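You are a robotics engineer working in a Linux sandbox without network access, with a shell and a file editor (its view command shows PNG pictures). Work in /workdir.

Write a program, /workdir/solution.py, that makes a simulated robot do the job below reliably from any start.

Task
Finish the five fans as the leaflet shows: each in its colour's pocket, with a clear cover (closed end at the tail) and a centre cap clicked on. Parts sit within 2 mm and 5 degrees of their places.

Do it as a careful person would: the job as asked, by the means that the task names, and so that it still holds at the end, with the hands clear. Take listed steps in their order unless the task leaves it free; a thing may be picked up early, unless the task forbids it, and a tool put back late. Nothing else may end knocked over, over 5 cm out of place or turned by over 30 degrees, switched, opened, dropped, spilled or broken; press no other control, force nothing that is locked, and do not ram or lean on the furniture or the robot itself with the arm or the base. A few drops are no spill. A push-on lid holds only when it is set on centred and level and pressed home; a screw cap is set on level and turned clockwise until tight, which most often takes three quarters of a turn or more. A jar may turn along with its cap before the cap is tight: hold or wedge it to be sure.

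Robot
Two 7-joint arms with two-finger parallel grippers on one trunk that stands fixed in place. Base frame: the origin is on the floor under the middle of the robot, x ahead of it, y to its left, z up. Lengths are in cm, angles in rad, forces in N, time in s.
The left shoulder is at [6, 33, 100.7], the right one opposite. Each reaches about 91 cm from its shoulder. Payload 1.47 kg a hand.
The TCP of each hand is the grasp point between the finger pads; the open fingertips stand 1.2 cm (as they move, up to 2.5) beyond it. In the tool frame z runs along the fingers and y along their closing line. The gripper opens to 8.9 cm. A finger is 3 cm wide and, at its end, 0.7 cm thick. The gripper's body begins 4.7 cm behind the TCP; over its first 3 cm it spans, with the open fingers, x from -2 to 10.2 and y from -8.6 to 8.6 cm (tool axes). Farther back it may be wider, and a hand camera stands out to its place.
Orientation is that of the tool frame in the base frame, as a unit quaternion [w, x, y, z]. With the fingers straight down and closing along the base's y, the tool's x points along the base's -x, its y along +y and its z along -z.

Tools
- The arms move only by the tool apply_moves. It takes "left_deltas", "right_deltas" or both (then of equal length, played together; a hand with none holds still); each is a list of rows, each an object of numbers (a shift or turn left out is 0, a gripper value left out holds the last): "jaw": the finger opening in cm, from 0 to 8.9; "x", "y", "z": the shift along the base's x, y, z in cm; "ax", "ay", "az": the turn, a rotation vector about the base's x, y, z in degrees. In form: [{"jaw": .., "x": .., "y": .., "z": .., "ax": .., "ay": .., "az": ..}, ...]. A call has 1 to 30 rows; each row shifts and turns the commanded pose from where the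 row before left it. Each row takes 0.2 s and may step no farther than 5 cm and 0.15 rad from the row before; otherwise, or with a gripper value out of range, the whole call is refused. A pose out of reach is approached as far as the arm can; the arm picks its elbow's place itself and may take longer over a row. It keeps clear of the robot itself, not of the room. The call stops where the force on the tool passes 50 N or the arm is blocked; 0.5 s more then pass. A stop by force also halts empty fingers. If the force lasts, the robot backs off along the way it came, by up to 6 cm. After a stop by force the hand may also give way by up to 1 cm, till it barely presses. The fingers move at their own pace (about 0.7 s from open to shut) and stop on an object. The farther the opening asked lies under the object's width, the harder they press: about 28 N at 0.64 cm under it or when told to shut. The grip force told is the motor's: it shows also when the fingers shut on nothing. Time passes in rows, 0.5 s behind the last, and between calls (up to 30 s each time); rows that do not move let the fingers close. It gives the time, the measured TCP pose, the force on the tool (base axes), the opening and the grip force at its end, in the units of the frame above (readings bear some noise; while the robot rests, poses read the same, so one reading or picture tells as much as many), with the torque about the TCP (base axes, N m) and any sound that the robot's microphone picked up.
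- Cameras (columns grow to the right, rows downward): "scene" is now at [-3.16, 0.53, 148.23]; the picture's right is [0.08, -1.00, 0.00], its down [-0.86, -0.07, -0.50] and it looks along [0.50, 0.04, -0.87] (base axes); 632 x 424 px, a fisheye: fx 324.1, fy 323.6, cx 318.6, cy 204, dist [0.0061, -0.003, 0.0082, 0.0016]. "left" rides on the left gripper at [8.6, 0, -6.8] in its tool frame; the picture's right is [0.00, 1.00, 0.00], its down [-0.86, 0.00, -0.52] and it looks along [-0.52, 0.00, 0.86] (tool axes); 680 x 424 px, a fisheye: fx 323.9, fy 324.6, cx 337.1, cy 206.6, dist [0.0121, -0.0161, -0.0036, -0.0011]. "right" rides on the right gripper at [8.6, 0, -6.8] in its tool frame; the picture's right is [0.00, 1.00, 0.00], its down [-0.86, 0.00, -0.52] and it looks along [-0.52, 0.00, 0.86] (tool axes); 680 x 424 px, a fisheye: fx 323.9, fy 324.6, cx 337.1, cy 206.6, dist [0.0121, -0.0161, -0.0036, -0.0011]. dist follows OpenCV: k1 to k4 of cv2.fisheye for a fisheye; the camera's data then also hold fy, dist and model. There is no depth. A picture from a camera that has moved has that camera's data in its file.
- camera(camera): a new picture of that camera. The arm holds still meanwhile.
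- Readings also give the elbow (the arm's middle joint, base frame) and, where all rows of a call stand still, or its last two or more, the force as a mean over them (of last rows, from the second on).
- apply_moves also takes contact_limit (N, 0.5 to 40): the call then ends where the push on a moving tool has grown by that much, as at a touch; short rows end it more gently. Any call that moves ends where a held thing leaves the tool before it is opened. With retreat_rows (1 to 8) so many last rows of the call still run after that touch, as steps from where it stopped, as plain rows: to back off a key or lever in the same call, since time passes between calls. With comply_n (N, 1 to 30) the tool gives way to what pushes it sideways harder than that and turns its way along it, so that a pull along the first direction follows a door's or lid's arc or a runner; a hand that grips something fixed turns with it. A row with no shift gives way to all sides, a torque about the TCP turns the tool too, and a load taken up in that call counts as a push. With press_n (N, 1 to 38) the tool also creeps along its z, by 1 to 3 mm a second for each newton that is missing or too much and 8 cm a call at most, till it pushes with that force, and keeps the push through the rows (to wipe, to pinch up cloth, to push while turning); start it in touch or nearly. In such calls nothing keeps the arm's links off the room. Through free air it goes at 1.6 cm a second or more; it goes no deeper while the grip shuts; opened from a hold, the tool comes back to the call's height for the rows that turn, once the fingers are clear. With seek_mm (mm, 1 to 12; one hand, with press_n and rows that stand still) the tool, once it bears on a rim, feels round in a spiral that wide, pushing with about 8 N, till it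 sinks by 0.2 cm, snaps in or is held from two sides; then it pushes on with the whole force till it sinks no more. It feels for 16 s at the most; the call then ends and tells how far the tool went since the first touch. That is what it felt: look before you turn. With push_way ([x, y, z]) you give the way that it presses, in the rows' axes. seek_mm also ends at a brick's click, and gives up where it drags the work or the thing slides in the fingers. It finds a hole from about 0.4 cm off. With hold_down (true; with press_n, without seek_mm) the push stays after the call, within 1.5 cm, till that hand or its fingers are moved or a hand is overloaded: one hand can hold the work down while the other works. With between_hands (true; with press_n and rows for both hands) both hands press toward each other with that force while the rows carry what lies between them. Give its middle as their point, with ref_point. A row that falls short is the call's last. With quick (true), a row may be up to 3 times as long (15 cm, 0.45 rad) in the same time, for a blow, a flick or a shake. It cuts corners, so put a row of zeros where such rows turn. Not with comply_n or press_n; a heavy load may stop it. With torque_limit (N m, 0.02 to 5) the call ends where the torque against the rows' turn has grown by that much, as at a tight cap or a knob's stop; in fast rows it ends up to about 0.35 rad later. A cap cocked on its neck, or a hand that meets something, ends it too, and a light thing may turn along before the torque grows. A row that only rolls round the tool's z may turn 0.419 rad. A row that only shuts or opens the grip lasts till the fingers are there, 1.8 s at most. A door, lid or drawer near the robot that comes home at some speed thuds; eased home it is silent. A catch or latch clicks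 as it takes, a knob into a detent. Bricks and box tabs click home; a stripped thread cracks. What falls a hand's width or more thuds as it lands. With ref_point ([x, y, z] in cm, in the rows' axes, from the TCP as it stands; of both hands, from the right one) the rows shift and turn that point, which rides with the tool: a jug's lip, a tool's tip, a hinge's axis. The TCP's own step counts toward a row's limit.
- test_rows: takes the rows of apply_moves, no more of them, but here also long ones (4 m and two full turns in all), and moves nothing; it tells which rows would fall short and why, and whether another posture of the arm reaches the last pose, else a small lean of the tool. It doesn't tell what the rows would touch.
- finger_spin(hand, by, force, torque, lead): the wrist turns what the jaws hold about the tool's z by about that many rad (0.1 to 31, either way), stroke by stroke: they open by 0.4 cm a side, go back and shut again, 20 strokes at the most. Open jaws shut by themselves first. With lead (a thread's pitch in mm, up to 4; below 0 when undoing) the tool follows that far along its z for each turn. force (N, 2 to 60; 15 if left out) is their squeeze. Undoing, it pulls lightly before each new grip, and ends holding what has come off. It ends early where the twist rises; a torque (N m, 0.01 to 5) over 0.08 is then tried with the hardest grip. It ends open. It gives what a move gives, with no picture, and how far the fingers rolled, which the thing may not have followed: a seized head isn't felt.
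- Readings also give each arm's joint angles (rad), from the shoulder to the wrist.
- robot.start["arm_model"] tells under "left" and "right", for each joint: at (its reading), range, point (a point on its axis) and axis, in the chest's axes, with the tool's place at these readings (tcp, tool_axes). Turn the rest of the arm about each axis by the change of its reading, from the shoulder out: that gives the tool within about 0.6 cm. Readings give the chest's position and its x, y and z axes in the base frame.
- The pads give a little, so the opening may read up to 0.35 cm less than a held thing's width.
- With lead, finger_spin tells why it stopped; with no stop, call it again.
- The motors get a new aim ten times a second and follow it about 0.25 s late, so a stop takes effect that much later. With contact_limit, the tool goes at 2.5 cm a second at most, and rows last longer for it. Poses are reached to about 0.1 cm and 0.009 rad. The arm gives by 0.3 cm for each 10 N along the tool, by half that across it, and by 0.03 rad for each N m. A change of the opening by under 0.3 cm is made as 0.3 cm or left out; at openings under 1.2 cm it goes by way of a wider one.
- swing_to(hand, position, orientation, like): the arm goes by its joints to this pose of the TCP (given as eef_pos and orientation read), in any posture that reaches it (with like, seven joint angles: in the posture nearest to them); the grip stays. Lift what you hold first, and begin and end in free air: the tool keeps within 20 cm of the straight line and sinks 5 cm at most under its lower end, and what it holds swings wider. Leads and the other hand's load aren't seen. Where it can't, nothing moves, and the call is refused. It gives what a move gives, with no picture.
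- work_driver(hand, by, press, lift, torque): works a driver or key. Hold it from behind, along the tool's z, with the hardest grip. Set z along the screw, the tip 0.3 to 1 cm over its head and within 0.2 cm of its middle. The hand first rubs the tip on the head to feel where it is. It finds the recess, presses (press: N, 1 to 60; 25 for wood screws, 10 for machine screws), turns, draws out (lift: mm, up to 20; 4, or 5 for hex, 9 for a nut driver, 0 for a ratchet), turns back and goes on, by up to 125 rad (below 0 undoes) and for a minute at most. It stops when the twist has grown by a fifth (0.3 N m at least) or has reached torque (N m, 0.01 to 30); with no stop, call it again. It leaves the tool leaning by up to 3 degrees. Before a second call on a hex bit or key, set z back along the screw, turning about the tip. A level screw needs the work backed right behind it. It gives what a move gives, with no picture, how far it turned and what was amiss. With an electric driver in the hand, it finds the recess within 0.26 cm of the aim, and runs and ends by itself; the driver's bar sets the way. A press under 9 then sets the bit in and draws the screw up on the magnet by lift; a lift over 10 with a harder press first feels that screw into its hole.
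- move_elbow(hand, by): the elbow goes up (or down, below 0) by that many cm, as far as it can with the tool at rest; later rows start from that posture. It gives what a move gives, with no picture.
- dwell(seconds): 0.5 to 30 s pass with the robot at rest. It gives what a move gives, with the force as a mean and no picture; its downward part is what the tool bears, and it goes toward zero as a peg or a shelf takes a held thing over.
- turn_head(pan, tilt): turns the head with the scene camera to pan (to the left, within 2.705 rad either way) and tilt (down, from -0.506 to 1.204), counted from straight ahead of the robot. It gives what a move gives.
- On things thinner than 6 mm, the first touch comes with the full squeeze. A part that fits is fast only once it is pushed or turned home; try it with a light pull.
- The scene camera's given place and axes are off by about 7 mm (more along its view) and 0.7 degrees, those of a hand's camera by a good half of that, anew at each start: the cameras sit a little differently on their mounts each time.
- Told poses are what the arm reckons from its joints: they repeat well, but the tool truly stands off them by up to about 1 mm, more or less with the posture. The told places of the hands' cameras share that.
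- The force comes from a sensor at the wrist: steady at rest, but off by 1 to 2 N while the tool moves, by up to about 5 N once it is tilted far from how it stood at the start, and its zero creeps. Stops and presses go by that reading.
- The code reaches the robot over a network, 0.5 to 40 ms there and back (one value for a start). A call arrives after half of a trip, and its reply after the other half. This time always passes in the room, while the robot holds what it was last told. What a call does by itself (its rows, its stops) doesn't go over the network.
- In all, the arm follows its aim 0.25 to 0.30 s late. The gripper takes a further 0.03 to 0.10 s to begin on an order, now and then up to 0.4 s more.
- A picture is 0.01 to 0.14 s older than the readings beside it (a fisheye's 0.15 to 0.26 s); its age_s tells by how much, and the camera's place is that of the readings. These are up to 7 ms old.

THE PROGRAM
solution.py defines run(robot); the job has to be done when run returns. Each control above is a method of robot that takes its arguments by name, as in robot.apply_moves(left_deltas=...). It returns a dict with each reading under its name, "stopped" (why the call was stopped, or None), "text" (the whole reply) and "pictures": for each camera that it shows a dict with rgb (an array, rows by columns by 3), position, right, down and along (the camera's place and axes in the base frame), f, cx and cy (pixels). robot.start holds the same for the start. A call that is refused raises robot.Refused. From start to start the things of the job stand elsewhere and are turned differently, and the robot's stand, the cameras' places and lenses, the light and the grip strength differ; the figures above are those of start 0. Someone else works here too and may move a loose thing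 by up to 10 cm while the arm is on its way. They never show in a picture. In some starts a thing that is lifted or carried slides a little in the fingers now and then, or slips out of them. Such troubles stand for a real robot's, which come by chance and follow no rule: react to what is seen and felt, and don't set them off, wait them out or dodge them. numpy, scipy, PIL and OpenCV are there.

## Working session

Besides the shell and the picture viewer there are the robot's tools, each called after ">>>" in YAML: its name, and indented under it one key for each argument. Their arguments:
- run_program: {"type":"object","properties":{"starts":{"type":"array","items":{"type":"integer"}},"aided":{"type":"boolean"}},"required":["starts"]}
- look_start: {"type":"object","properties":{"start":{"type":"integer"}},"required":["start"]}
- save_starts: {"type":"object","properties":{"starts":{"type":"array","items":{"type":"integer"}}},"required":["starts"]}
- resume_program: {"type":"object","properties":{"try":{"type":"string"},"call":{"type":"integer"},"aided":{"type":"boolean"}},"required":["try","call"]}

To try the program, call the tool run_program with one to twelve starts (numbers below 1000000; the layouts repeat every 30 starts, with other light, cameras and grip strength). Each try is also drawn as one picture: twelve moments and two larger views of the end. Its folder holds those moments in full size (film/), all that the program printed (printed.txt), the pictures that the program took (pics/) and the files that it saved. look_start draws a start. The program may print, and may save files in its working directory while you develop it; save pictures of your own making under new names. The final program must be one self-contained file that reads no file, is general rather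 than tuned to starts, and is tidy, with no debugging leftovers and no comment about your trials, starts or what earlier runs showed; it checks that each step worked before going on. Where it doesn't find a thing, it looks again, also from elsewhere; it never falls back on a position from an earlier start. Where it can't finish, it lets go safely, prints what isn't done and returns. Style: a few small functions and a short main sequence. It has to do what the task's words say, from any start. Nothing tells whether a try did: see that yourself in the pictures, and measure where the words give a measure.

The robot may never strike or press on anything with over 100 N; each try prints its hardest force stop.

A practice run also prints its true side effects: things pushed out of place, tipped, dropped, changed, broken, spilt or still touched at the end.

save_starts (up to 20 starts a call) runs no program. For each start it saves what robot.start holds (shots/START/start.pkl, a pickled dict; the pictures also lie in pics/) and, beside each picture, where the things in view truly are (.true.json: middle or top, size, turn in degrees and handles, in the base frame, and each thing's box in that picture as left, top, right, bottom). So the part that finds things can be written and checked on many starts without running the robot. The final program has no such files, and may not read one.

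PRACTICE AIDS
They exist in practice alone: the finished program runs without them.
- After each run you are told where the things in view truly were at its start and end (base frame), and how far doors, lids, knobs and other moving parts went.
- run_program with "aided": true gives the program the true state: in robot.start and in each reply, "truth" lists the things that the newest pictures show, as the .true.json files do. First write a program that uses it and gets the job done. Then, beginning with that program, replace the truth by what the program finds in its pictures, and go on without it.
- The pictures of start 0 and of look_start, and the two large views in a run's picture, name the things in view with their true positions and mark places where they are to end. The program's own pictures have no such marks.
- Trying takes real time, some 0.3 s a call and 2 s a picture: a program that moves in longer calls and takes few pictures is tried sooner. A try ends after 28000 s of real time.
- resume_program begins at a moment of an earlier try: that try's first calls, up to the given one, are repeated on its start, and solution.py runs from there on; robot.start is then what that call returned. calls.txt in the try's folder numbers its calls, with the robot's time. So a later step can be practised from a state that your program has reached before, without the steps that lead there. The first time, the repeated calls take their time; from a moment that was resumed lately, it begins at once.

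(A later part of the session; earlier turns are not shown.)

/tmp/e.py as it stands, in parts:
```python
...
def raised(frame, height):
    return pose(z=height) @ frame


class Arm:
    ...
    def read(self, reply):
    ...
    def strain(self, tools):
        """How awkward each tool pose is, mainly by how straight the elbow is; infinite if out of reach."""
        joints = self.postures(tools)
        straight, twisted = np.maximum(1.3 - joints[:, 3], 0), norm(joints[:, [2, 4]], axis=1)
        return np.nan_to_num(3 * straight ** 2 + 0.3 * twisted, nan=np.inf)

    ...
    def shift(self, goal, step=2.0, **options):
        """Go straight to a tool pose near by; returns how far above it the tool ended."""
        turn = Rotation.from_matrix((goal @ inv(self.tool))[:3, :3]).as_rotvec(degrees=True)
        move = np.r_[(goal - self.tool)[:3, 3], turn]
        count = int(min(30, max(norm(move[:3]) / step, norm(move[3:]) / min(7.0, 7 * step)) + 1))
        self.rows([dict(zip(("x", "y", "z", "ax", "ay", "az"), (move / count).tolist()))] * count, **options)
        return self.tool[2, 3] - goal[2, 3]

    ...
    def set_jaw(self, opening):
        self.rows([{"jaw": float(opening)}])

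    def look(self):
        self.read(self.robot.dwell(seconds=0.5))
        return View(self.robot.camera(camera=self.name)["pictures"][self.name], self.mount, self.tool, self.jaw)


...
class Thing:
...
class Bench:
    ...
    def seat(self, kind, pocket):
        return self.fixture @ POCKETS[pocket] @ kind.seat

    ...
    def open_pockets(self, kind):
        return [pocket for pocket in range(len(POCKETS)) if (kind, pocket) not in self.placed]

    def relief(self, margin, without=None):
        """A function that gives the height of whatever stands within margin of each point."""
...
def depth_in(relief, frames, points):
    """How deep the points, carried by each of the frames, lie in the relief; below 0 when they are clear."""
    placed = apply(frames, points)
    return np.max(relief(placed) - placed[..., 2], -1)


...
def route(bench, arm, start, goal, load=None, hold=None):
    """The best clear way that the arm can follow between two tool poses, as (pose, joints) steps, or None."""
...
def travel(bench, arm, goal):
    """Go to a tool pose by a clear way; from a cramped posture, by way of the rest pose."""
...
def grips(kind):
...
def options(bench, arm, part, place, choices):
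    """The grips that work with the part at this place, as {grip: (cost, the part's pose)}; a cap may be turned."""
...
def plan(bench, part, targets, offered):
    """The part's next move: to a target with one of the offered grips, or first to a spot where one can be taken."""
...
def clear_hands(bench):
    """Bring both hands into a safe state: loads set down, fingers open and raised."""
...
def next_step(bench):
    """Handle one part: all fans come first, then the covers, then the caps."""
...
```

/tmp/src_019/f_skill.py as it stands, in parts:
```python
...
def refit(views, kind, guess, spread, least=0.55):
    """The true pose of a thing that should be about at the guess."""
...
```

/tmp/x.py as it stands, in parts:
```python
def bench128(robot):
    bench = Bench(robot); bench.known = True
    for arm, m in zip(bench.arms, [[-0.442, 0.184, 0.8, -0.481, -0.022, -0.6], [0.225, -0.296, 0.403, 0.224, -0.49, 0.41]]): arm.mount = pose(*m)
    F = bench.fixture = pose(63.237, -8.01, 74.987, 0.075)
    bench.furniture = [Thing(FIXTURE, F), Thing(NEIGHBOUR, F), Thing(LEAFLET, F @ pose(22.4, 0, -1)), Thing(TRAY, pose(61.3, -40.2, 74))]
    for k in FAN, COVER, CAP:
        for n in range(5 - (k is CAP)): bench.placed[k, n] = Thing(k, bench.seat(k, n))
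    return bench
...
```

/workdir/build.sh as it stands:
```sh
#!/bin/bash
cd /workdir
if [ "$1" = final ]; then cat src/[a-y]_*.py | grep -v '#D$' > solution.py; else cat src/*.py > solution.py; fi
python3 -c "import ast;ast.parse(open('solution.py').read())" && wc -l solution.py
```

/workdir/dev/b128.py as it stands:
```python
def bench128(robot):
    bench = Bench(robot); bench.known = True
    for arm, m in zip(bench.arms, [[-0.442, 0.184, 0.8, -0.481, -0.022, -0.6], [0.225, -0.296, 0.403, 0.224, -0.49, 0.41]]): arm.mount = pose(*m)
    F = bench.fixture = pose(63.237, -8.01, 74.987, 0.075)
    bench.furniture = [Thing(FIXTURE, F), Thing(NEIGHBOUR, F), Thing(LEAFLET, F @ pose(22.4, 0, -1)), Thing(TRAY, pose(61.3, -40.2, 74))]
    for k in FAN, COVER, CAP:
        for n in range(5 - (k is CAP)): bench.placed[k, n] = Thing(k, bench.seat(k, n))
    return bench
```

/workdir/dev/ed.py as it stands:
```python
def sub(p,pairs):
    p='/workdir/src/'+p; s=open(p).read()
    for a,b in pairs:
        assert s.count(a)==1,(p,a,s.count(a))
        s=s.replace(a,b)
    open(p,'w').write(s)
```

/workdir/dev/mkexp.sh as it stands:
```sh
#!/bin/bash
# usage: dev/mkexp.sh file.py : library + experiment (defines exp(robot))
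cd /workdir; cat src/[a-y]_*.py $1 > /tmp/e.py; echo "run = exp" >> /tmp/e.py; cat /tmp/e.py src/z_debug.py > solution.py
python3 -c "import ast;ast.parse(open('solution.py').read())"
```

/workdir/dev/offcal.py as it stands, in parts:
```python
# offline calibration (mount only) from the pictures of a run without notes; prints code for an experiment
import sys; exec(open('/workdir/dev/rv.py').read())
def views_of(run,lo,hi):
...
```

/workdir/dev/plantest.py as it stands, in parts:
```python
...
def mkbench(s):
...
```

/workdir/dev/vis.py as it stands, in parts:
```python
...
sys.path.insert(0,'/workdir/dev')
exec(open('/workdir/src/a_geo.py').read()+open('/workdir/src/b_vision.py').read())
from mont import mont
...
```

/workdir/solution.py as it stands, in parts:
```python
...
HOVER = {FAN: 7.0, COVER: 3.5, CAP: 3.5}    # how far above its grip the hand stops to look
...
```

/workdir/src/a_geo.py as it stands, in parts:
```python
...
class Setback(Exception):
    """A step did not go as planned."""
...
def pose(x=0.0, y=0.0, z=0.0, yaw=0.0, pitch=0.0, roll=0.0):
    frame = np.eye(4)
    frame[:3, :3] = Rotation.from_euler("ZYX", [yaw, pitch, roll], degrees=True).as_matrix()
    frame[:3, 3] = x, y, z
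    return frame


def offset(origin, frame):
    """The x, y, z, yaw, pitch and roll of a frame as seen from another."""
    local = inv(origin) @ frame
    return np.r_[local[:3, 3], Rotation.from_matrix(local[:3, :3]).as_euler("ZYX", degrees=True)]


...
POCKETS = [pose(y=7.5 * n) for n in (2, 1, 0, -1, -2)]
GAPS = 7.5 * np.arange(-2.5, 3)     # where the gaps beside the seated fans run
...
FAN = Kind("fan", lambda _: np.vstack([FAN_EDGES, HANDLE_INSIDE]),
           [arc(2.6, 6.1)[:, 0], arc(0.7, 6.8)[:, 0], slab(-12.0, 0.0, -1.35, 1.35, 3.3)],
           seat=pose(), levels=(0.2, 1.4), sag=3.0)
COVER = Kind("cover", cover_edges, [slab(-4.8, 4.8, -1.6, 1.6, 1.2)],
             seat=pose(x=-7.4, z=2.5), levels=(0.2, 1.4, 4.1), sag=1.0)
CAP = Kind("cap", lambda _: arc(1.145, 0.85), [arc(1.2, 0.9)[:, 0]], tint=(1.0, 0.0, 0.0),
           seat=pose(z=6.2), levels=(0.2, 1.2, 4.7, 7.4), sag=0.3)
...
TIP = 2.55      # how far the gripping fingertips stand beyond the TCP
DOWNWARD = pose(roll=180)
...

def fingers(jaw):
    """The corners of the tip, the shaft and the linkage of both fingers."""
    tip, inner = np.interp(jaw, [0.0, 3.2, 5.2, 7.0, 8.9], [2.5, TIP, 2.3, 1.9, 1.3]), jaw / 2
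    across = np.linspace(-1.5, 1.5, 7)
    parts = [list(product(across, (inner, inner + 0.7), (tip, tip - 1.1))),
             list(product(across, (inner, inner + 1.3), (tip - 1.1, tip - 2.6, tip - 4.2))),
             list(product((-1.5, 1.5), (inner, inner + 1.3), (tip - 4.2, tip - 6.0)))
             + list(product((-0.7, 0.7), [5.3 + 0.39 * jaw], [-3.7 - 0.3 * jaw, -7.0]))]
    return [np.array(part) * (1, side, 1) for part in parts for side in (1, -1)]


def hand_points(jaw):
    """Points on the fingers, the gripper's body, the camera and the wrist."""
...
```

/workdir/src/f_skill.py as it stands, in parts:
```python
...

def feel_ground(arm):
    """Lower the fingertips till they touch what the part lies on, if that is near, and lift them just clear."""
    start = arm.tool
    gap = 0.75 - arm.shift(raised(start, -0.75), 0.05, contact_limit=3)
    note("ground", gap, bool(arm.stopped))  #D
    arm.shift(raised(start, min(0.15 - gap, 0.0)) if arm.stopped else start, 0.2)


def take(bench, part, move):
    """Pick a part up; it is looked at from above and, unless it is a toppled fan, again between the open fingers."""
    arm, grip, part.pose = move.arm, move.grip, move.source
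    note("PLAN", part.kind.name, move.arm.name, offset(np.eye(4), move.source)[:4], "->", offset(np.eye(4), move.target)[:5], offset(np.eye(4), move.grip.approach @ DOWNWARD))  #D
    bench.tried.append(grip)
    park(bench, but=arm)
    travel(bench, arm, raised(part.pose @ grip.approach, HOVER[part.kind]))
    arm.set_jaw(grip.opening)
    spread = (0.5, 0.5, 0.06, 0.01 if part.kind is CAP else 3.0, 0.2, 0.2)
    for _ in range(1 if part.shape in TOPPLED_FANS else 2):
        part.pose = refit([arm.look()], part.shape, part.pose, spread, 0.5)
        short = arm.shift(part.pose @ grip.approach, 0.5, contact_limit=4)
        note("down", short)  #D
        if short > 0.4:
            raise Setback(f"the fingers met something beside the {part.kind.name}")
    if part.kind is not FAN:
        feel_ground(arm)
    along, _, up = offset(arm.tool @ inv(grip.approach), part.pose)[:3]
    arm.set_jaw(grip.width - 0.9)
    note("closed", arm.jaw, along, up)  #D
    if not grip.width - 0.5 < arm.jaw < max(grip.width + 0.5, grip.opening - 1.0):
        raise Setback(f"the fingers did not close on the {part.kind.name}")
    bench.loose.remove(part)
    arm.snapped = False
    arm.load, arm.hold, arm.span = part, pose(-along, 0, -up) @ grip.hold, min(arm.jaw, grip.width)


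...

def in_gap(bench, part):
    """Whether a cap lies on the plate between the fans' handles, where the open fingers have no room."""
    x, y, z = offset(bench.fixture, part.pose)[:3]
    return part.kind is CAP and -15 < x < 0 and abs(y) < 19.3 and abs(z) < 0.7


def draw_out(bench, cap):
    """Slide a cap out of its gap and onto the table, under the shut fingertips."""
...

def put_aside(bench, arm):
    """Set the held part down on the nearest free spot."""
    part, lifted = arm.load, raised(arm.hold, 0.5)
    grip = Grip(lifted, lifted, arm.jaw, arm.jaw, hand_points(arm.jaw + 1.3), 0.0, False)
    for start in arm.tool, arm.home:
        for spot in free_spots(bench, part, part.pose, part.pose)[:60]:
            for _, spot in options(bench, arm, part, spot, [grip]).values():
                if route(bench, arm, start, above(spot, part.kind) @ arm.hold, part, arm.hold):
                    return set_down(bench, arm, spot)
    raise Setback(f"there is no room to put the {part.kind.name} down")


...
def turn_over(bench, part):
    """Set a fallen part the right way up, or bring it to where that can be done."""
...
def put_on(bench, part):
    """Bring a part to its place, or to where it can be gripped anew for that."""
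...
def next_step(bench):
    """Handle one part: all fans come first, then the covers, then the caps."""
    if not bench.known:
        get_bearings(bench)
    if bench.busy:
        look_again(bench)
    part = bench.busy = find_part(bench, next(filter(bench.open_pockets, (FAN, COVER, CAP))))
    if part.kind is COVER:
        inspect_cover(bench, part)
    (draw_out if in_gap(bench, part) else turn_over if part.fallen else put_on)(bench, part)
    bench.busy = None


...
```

View /workdir/v/a.png

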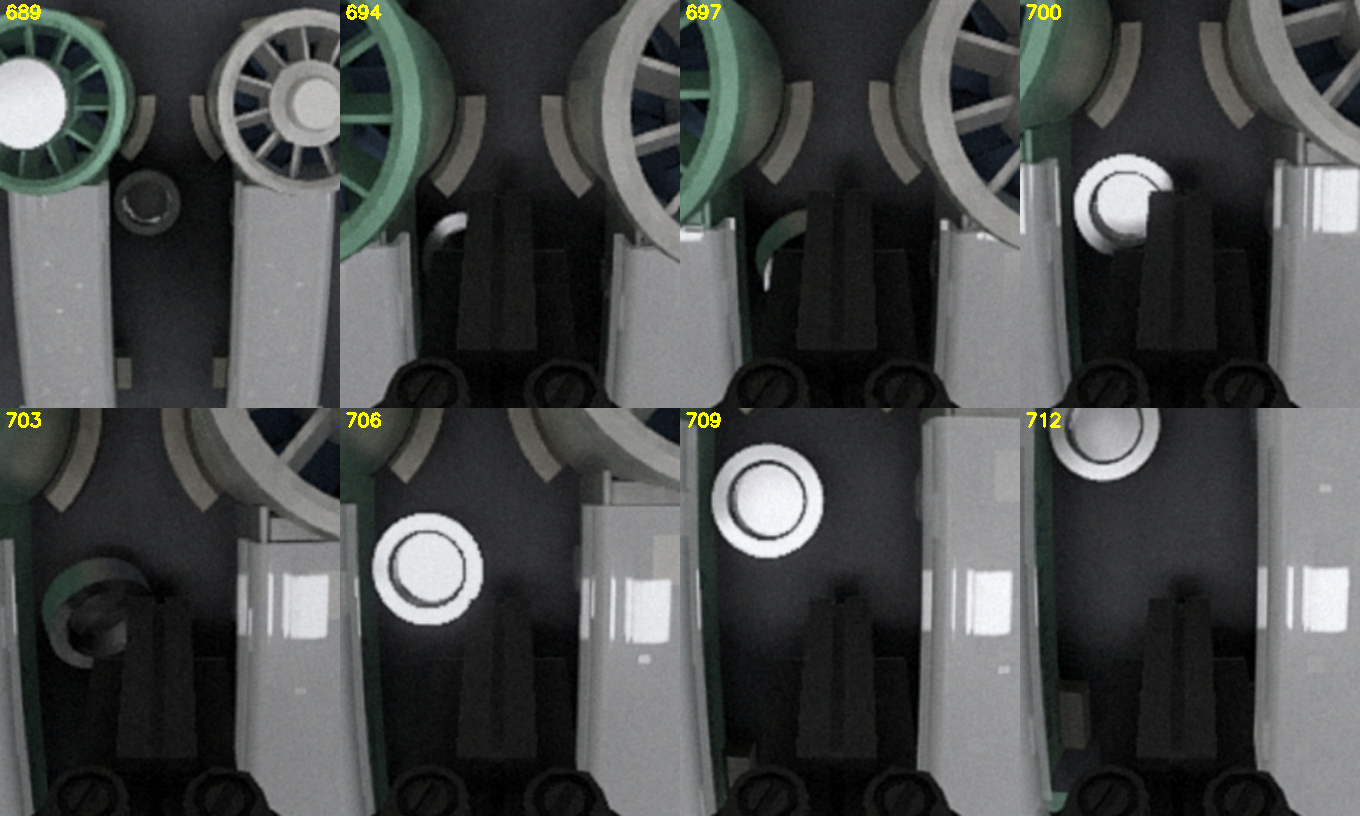

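```bash
cd /workdir; cat > /tmp/e4.py <<'EOF'
import sys,re; sys.path.insert(0,'/workdir/dev')
from ed import sub
p='/workdir/src/f_skill.py'; s=open(p).read()
a=s.index('def in_gap('); b=s.index('def put_aside(')
s=s[:a]+'''def push_free(bench, cap):
    """Straddle a fan, and push the cap beside it to where the gap is wide, or out at the front."""
    x, y = offset(bench.fixture, cap.pose)[:2]
    pocket, jaw = bench.fixture @ min(POCKETS, key=lambda pocket: abs(pocket[1, 3] - y)), 6.6
    goal = -6.5 if x > -10.7 else -20.0
    ends = np.array([x, goal]) + np.sign(x - goal) * np.array([2.2, 1.7])
    for margin, tilt, arm in product((0.3, 0.1), (40, 50, 30), bench.arms):
        hand = pose(pitch=-tilt) @ DOWNWARD @ pose(1.5, 0, -finger_length(jaw))
        way = np.array([pocket @ pose(end, 0, 0.25) @ hand for end in ends])
        clear = depth_in(bench.relief(margin, cap), way, hand_points(jaw)).max() < -0.1
        if clear and np.isfinite(arm.strain(way)).all() and route(bench, arm, arm.home, raised(way[0], 7.0)):
            break
    else:
        bench.hemmed_in += 1
        raise Setback("no hand can reach the cap between the fans")
    note("PUSH", arm.name, x, y, margin, tilt)  #D
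    park(bench, but=arm)
    travel(bench, arm, raised(way[0], 7.0))
    arm.set_jaw(jaw)
    arm.shift(raised(way[0], 6.5), 0.5)
    if arm.shift(way[0], 0.25, contact_limit=4) > 0.4:
        raise Setback("the fingers met something beside the cap")
    arm.shift(way[1], 0.3, contact_limit=4)
    note("pushed", offset(way[1], arm.tool), arm.stopped)  #D
    arm.shift(raised(arm.tool, 7.0))
    bench.loose.remove(cap)


'''+s[b:]
open(p,'w').write(s)
sub('a_geo.py',[('''def fingers(jaw):
    """The corners of the tip, the shaft and the linkage of both fingers."""
    tip, inner = np.interp(jaw, [0.0, 3.2, 5.2, 7.0, 8.9], [2.5, TIP, 2.3, 1.9, 1.3]), jaw / 2
''','''def finger_length(jaw):
    return np.interp(jaw, [0.0, 3.2, 5.2, 7.0, 8.9], [2.5, TIP, 2.3, 1.9, 1.3])


def fingers(jaw):
    """The corners of the tip, the shaft and the linkage of both fingers."""
    tip, inner = finger_length(jaw), jaw / 2
''')])
sub('f_skill.py',[
('''def feel_ground(arm):''','''def in_gap(bench, part):
    """Whether this is a cap on the plate beside a fan's handle, where a hand that grips it cannot see it."""
    x, y, z = offset(bench.fixture, part.pose)[:3]
    return part.kind is CAP and -15.6 < x < 0 and abs(y) < 19.3 and abs(z) < 0.7


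def feel_ground(arm):'''),
('''    """Pick a part up; it is looked at from above and, unless it is a toppled fan, again between the open fingers."""''',
 '''    """Pick a part up; as far as it can be seen, it is looked at from above and again between the open fingers."""'''),
('''        part.pose = refit([arm.look()], part.shape, part.pose, spread, 0.5)
''','''        if not in_gap(bench, part):
            part.pose = refit([arm.look()], part.shape, part.pose, spread, 0.5)
'''),
('''    (draw_out if in_gap(bench, part) else turn_over if part.fallen else put_on)(bench, part)
''','''    if in_gap(bench, part) and not any(options(bench, arm, part, part.pose, grips(CAP)) for arm in bench.arms):
        push_free(bench, part)
    elif part.fallen:
        turn_over(bench, part)
    else:
        put_on(bench, part)
''')])
EOF
python3 /tmp/e4.py; ./build.sh; cat > /tmp/t.py <<'EOF'
exec(open('/workdir/dev/plantest.py').read().split("if __name__")[0])
class Done(Exception): pass
def park(*a,**k): raise Done()
last=[]
def note(*a): last[:]=a
for s in map(int,sys.argv[1:]):
  b=mkbench(s); b.loose=[]
  for k in FAN,COVER,CAP:
    for n in range(5-(k is CAP)): b.placed[k,n]=Thing(k,b.seat(k,n))
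  for gap in GAPS[[0,1,3,4]]:
    out=[]
    for x,dy in (-2.1,0),(-3.6,1.15),(-5,.5),(-6.5,0),(-6.5,.45),(-6.5,-1.2),(-8.8,1.2),(-9.5,0.2),(-11,0.4),(-13,0),(-14.5,1):
        cap=Thing(CAP,b.fixture@pose(x,gap+dy)); y=gap+dy; b.loose=[cap]
        if abs(y)>19.3: continue
        if in_gap(b, cap) and not any(options(b, arm, cap, cap.pose, grips(CAP)) for arm in b.arms):
            try: push_free(b,cap)
            except Done: out.append(f'push{last[1][0]}{last[-1]}/{last[-2]}')
            except Setback: out.append('NOPUSH')
        else:
            try: m=plan(b,cap,[b.seat(CAP,4)],[g for g in grips(CAP) if g.fine]); out.append(f'grip{m.arm.name[0]}{m.number}y{offset(b.fixture,m.source)[3]:.0f}')
            except Setback: out.append('NOGRIP')
    print(s,gap,*out,flush=True)
EOF
timeout 500 python3 /tmp/t.py 8 & timeout 500 python3 /tmp/t.py 25; wait
```

```text
1414 solution.py
25 -18.75 griprNoney70 pushl40/0.1 gripr0y90 gripr0y90 gripr0y-90 pushl40/0.3 gripr0y-90 gripr0y85 gripr0y55 gripr0y30
8 -18.75 griprNoney70 pushl40/0.1 griprNoney80 gripr0y90 gripr0y90 pushl40/0.3 gripr0y-90 gripr0y90 gripr0y55 gripr0y25
8 -11.25 pushl40/0.1 pushl40/0.1 pushl40/0.3 gripr0y90 gripr0y90 griprNoney90 pushl40/0.3 pushl40/0.3 gripr0y90 griprNoney0 gripr0y15
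25 -11.25 pushl40/0.1 pushl40/0.1 griplNoney90 gripr0y90 gripr0y90 griplNoney90 pushl40/0.3 pushr40/0.3 gripr0y-90 griplNoney0 gripr0y10
8 3.75 pushl40/0.1 pushl40/0.1 pushl40/0.3 gripr0y90 gripr0y90 griplNoney90 pushl30/0.3 pushl30/0.3 gripr0y90 griplNoney0 gripr0y5
25 3.75 pushl40/0.1 pushl40/0.1 griplNoney-90 gripl0y-90 griplNoney-90 griplNoney90 pushr40/0.3 pushr40/0.3 gripl0y-90 griplNoney0 gripr0y10
8 11.25 pushl40/0.1 pushl40/0.1 pushl40/0.3 gripr0y90 gripr0y90 griplNoney90 pushr40/0.3 pushr40/0.3 gripr0y90 gripr0y-80 gripr0y5
25 11.25 pushl40/0.1 pushl40/0.1 griplNoney-90 gripl0y90 griplNoney-90 griplNoney90 pushl40/0.3 pushl40/0.3 gripl0y85 griplNoney0 gripl0y10
```

```bash
cd /workdir; cat dev/b128.py > /tmp/x.py; cat >> /tmp/x.py <<'EOF'
def exp(robot):
    bench = bench128(robot)
    def no(*a): raise KeyError("table search")
    globals()["survey_side"] = no
    for _ in range(6):
        if bench.open_pockets(CAP):
            try: next_step(bench)
            except Setback as e: note("SETBACK", e); print(e)
    clear_hands(bench); park(bench)
EOF
dev/mkexp.sh /tmp/x.py
```

```text
(no output)
```

>>> resume_program:
  try: "033_start128"
  call: 631
  aided: true

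```text
start 128: the program ran to its end; ended at 1075 s after 136 calls; force stops 0; side effects: none; picture: runs/040_start128/film.png
truly, at the start (base frame, cm): unfinished fan middle [70.2, 26.3, 77.4], turned -91.0 degrees; unfinished fan middle [40.8, 13.7, 77.4], turned -60.0 degrees; unfinished fan middle [68.0, 17.9, 77.4], turned -93.0 degrees; unfinished fan middle [42.5, 31.4, 77.4], turned -114.0 degrees; unfinished fan middle [62.7, 37.6, 77.4], turned -127.0 degrees; handle cover middle [49.3, -38.1, 75.0], turned 3.0 degrees; centre cap middle [38.6, -52.3, 74.4], turned -177.0 degrees; handle cover middle [55.3, -38.1, 75.0], turned -2.0 degrees; centre cap middle [55.3, -46.2, 74.8], turned -90.0 degrees; handle cover middle [61.3, -38.1, 75.0], turned 1.0 degrees; centre cap middle [60.4, -47.2, 74.8], turned 131.0 degrees; handle cover middle [67.3, -38.1, 75.0], turned -4.0 degrees; centre cap middle [65.8, -46.5, 74.8], turned 109.0 degrees; handle cover middle [84.0, -36.2, 74.6], turned -71.0 degrees; centre cap middle [74.9, -40.2, 74.8], turned -70.0 degrees; flat parts tray middle [61.3, -40.2, 74.4], turned -90.0 degrees
truly, at the end (base frame, cm): unfinished fan middle [58.7, 7.0, 78.4], turned -89.0 degrees; unfinished fan middle [58.7, -0.5, 78.4], turned -90.0 degrees; unfinished fan middle [58.7, -8.0, 78.4], turned -90.0 degrees; unfinished fan middle [58.6, -15.6, 78.4], turned -90.0 degrees; unfinished fan middle [58.7, -23.0, 78.4], turned -89.0 degrees; handle cover middle [55.9, 7.0, 78.1], turned -89.0 degrees; centre cap middle [63.4, 7.1, 81.7], turned -147.0 degrees; handle cover middle [55.9, -0.5, 78.1], turned -90.0 degrees; centre cap middle [63.4, -0.5, 81.7], turned -54.0 degrees; handle cover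 middle [55.9, -8.0, 78.1], turned -90.0 degrees; centre cap middle [63.4, -7.9, 81.7], turned -154.0 degrees; handle cover middle [55.8, -15.6, 78.1], turned -90.0 degrees; centre cap middle [63.3, -15.6, 81.7], turned 157.0 degrees; handle cover middle [55.9, -23.0, 78.1], turned -90.0 degrees; centre cap middle [63.4, -22.9, 81.7], turned 168.0 degrees; rechargeable cell middle [51.3, 66.5, 75.8], turned 180.0 degrees
the part slipped out of the fingers
```

```bash
cd /workdir; cut -c1-200 runs/040_start128/notes.txt
```

```text
[13 897] found 1.00 fallen cap [59.56, -18.31, 74.94, 0.11, -0.02, 0.01] 
[13 897] PUSH left -3.70 -10.30 0.10 40
[22 919] pushed [-0.07, -0.04, -0.01, 0.35, -0.12, 0.09] None
[37 939] ODD [('e cap', [56.9, -18.0, 75.5], -76.0, 180)]
[37 939] found 0.91 fallen cap [56.87, -18.03, 74.94, 0.03, -0.01, 0.01] true [0.03, 0.03, 0.11] tilt 180
[37 939] PLAN cap right [56.87, -18.03, 74.99, -89.97] -> [42.25, -16.04, 74.0, 0.08, 0.0] [0.9, 0.0, 2.75, 0.0, 0.0, -0.0]
[40 946] swing missed [-0.49, 0.03, -0.77] 10.35 None
[42 950] down 0.00
[43 950] down 0.02
[44 953] ground 0.33 True
[46 954] closed 2.40 0.05 0.20
[50 959]    >> unlike [0.43, 0.09, 0.03, 2.57, -0.01, 0.48, 0.46] [0.38, 0.08, 0.02, 2.51, 0.0, 0.56, 1.26]
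[50 959]    >> swing_to stopped (right hand): the held thing left the tool; the commanded pose is now the measured one []
[50 959] SETBACK the part slipped out of the fingers
[62 972] ODD [('e cap', [42.9, -17.7, 74.5], -68.0, 180)]
[62 972] found 0.98 fallen cap [42.91, -17.76, 73.93, 0.12, -0.0, -0.01] true [-0.01, 0.06, 0.12] tilt 180
[62 972] PLAN cap left [42.91, -17.76, 74.0, -54.88] -> [35.15, -16.05, 75.45, 0.07, 86.0] [-1.55, 0.0, 2.77, -0.0, -57.0, -0.0]
[70 984] refit 1.00 cap [-0.01, -0.02, 0.03, 0.0, -0.01, -0.0] true [-0.04, 0.04, 0.02, 76.88] tilt 180
[71 986] down 0.00
[73 987] refit 1.00 cap [0.01, -0.0, 0.03, 0.0, -0.01, -0.0] true [-0.05, 0.04, -0.02, 76.88] tilt 180
[74 988] down -0.02
[75 991] ground 0.23 True
[77 993] closed 2.35 0.03 0.17
[105 1032] found 1.00 cap [37.19, -15.89, 73.99, 0.03, -0.0, 0.0] true [0.01, -0.01, -0.04]
[105 1032] PLAN cap right [37.19, -15.89, 74.0, 30.03] -> [63.26, -23.01, 81.19, 0.08, 0.0] [-0.34, 0.0, 2.97, 0.0, -10.0, -0.0]
[109 1038] refit 1.00 cap [-0.09, -0.02, -0.02, -0.0, -0.01, 0.0] true [0.09, 0.01, -0.03]
[110 1041] down -0.01
[112 1042] refit 1.00 cap [-0.02, 0.03, -0.03, -0.0, -0.02, -0.0] true [0.11, -0.02, -0.0]
[113 1042] down 0.03
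[114 1045] ground 0.30 True
[116 1047] closed 2.40 -0.02 0.16
[122 1052] refit 0.95 fan [0.03, 0.09, -0.05, 0.0, -0.0, -0.0] true [0.12, 0.02, 0.06, -0.08]
[125 1057] lower [0, 0] 0.04 [0.01, 0.05, 0.21, -0.08, -0.21, 0.1]
[126 1059] press 15 False [63.07, -22.87, 84.12]
[131 1068] touch [-0.02, 0.01, 0.13, 0.0, 0.0, 0.0]
[132 1070]    >> apply_moves None ['heard: snap']
[132 1070] press 22 True [64.35, -22.95, 84.7]
[133 1072] PLACED cap 4
[136 1075] cpu 13.46 wall 582.58
```

```bash
cd /workdir; python3 - <<'EOF'
import sys; sys.path.insert(0,'/workdir/dev')
from ed import sub
sub('f_skill.py',[("""    travel(bench, arm, raised(part.pose @ grip.approach, HOVER[part.kind]))
""","""    if arm.jaw > grip.opening + 0.5:
        arm.set_jaw(grip.opening)
    travel(bench, arm, raised(part.pose @ grip.approach, HOVER[part.kind]))
""")])
EOF
./build.sh final; python3 dev/unused.py; awk 'length>120' solution.py; ./build.sh; cp -r src /tmp/src_041
```

```text
1344 solution.py
unused ['__init__', 'run', 'score', '_']
undefined set()
sweep {'score'}
1416 solution.py
```

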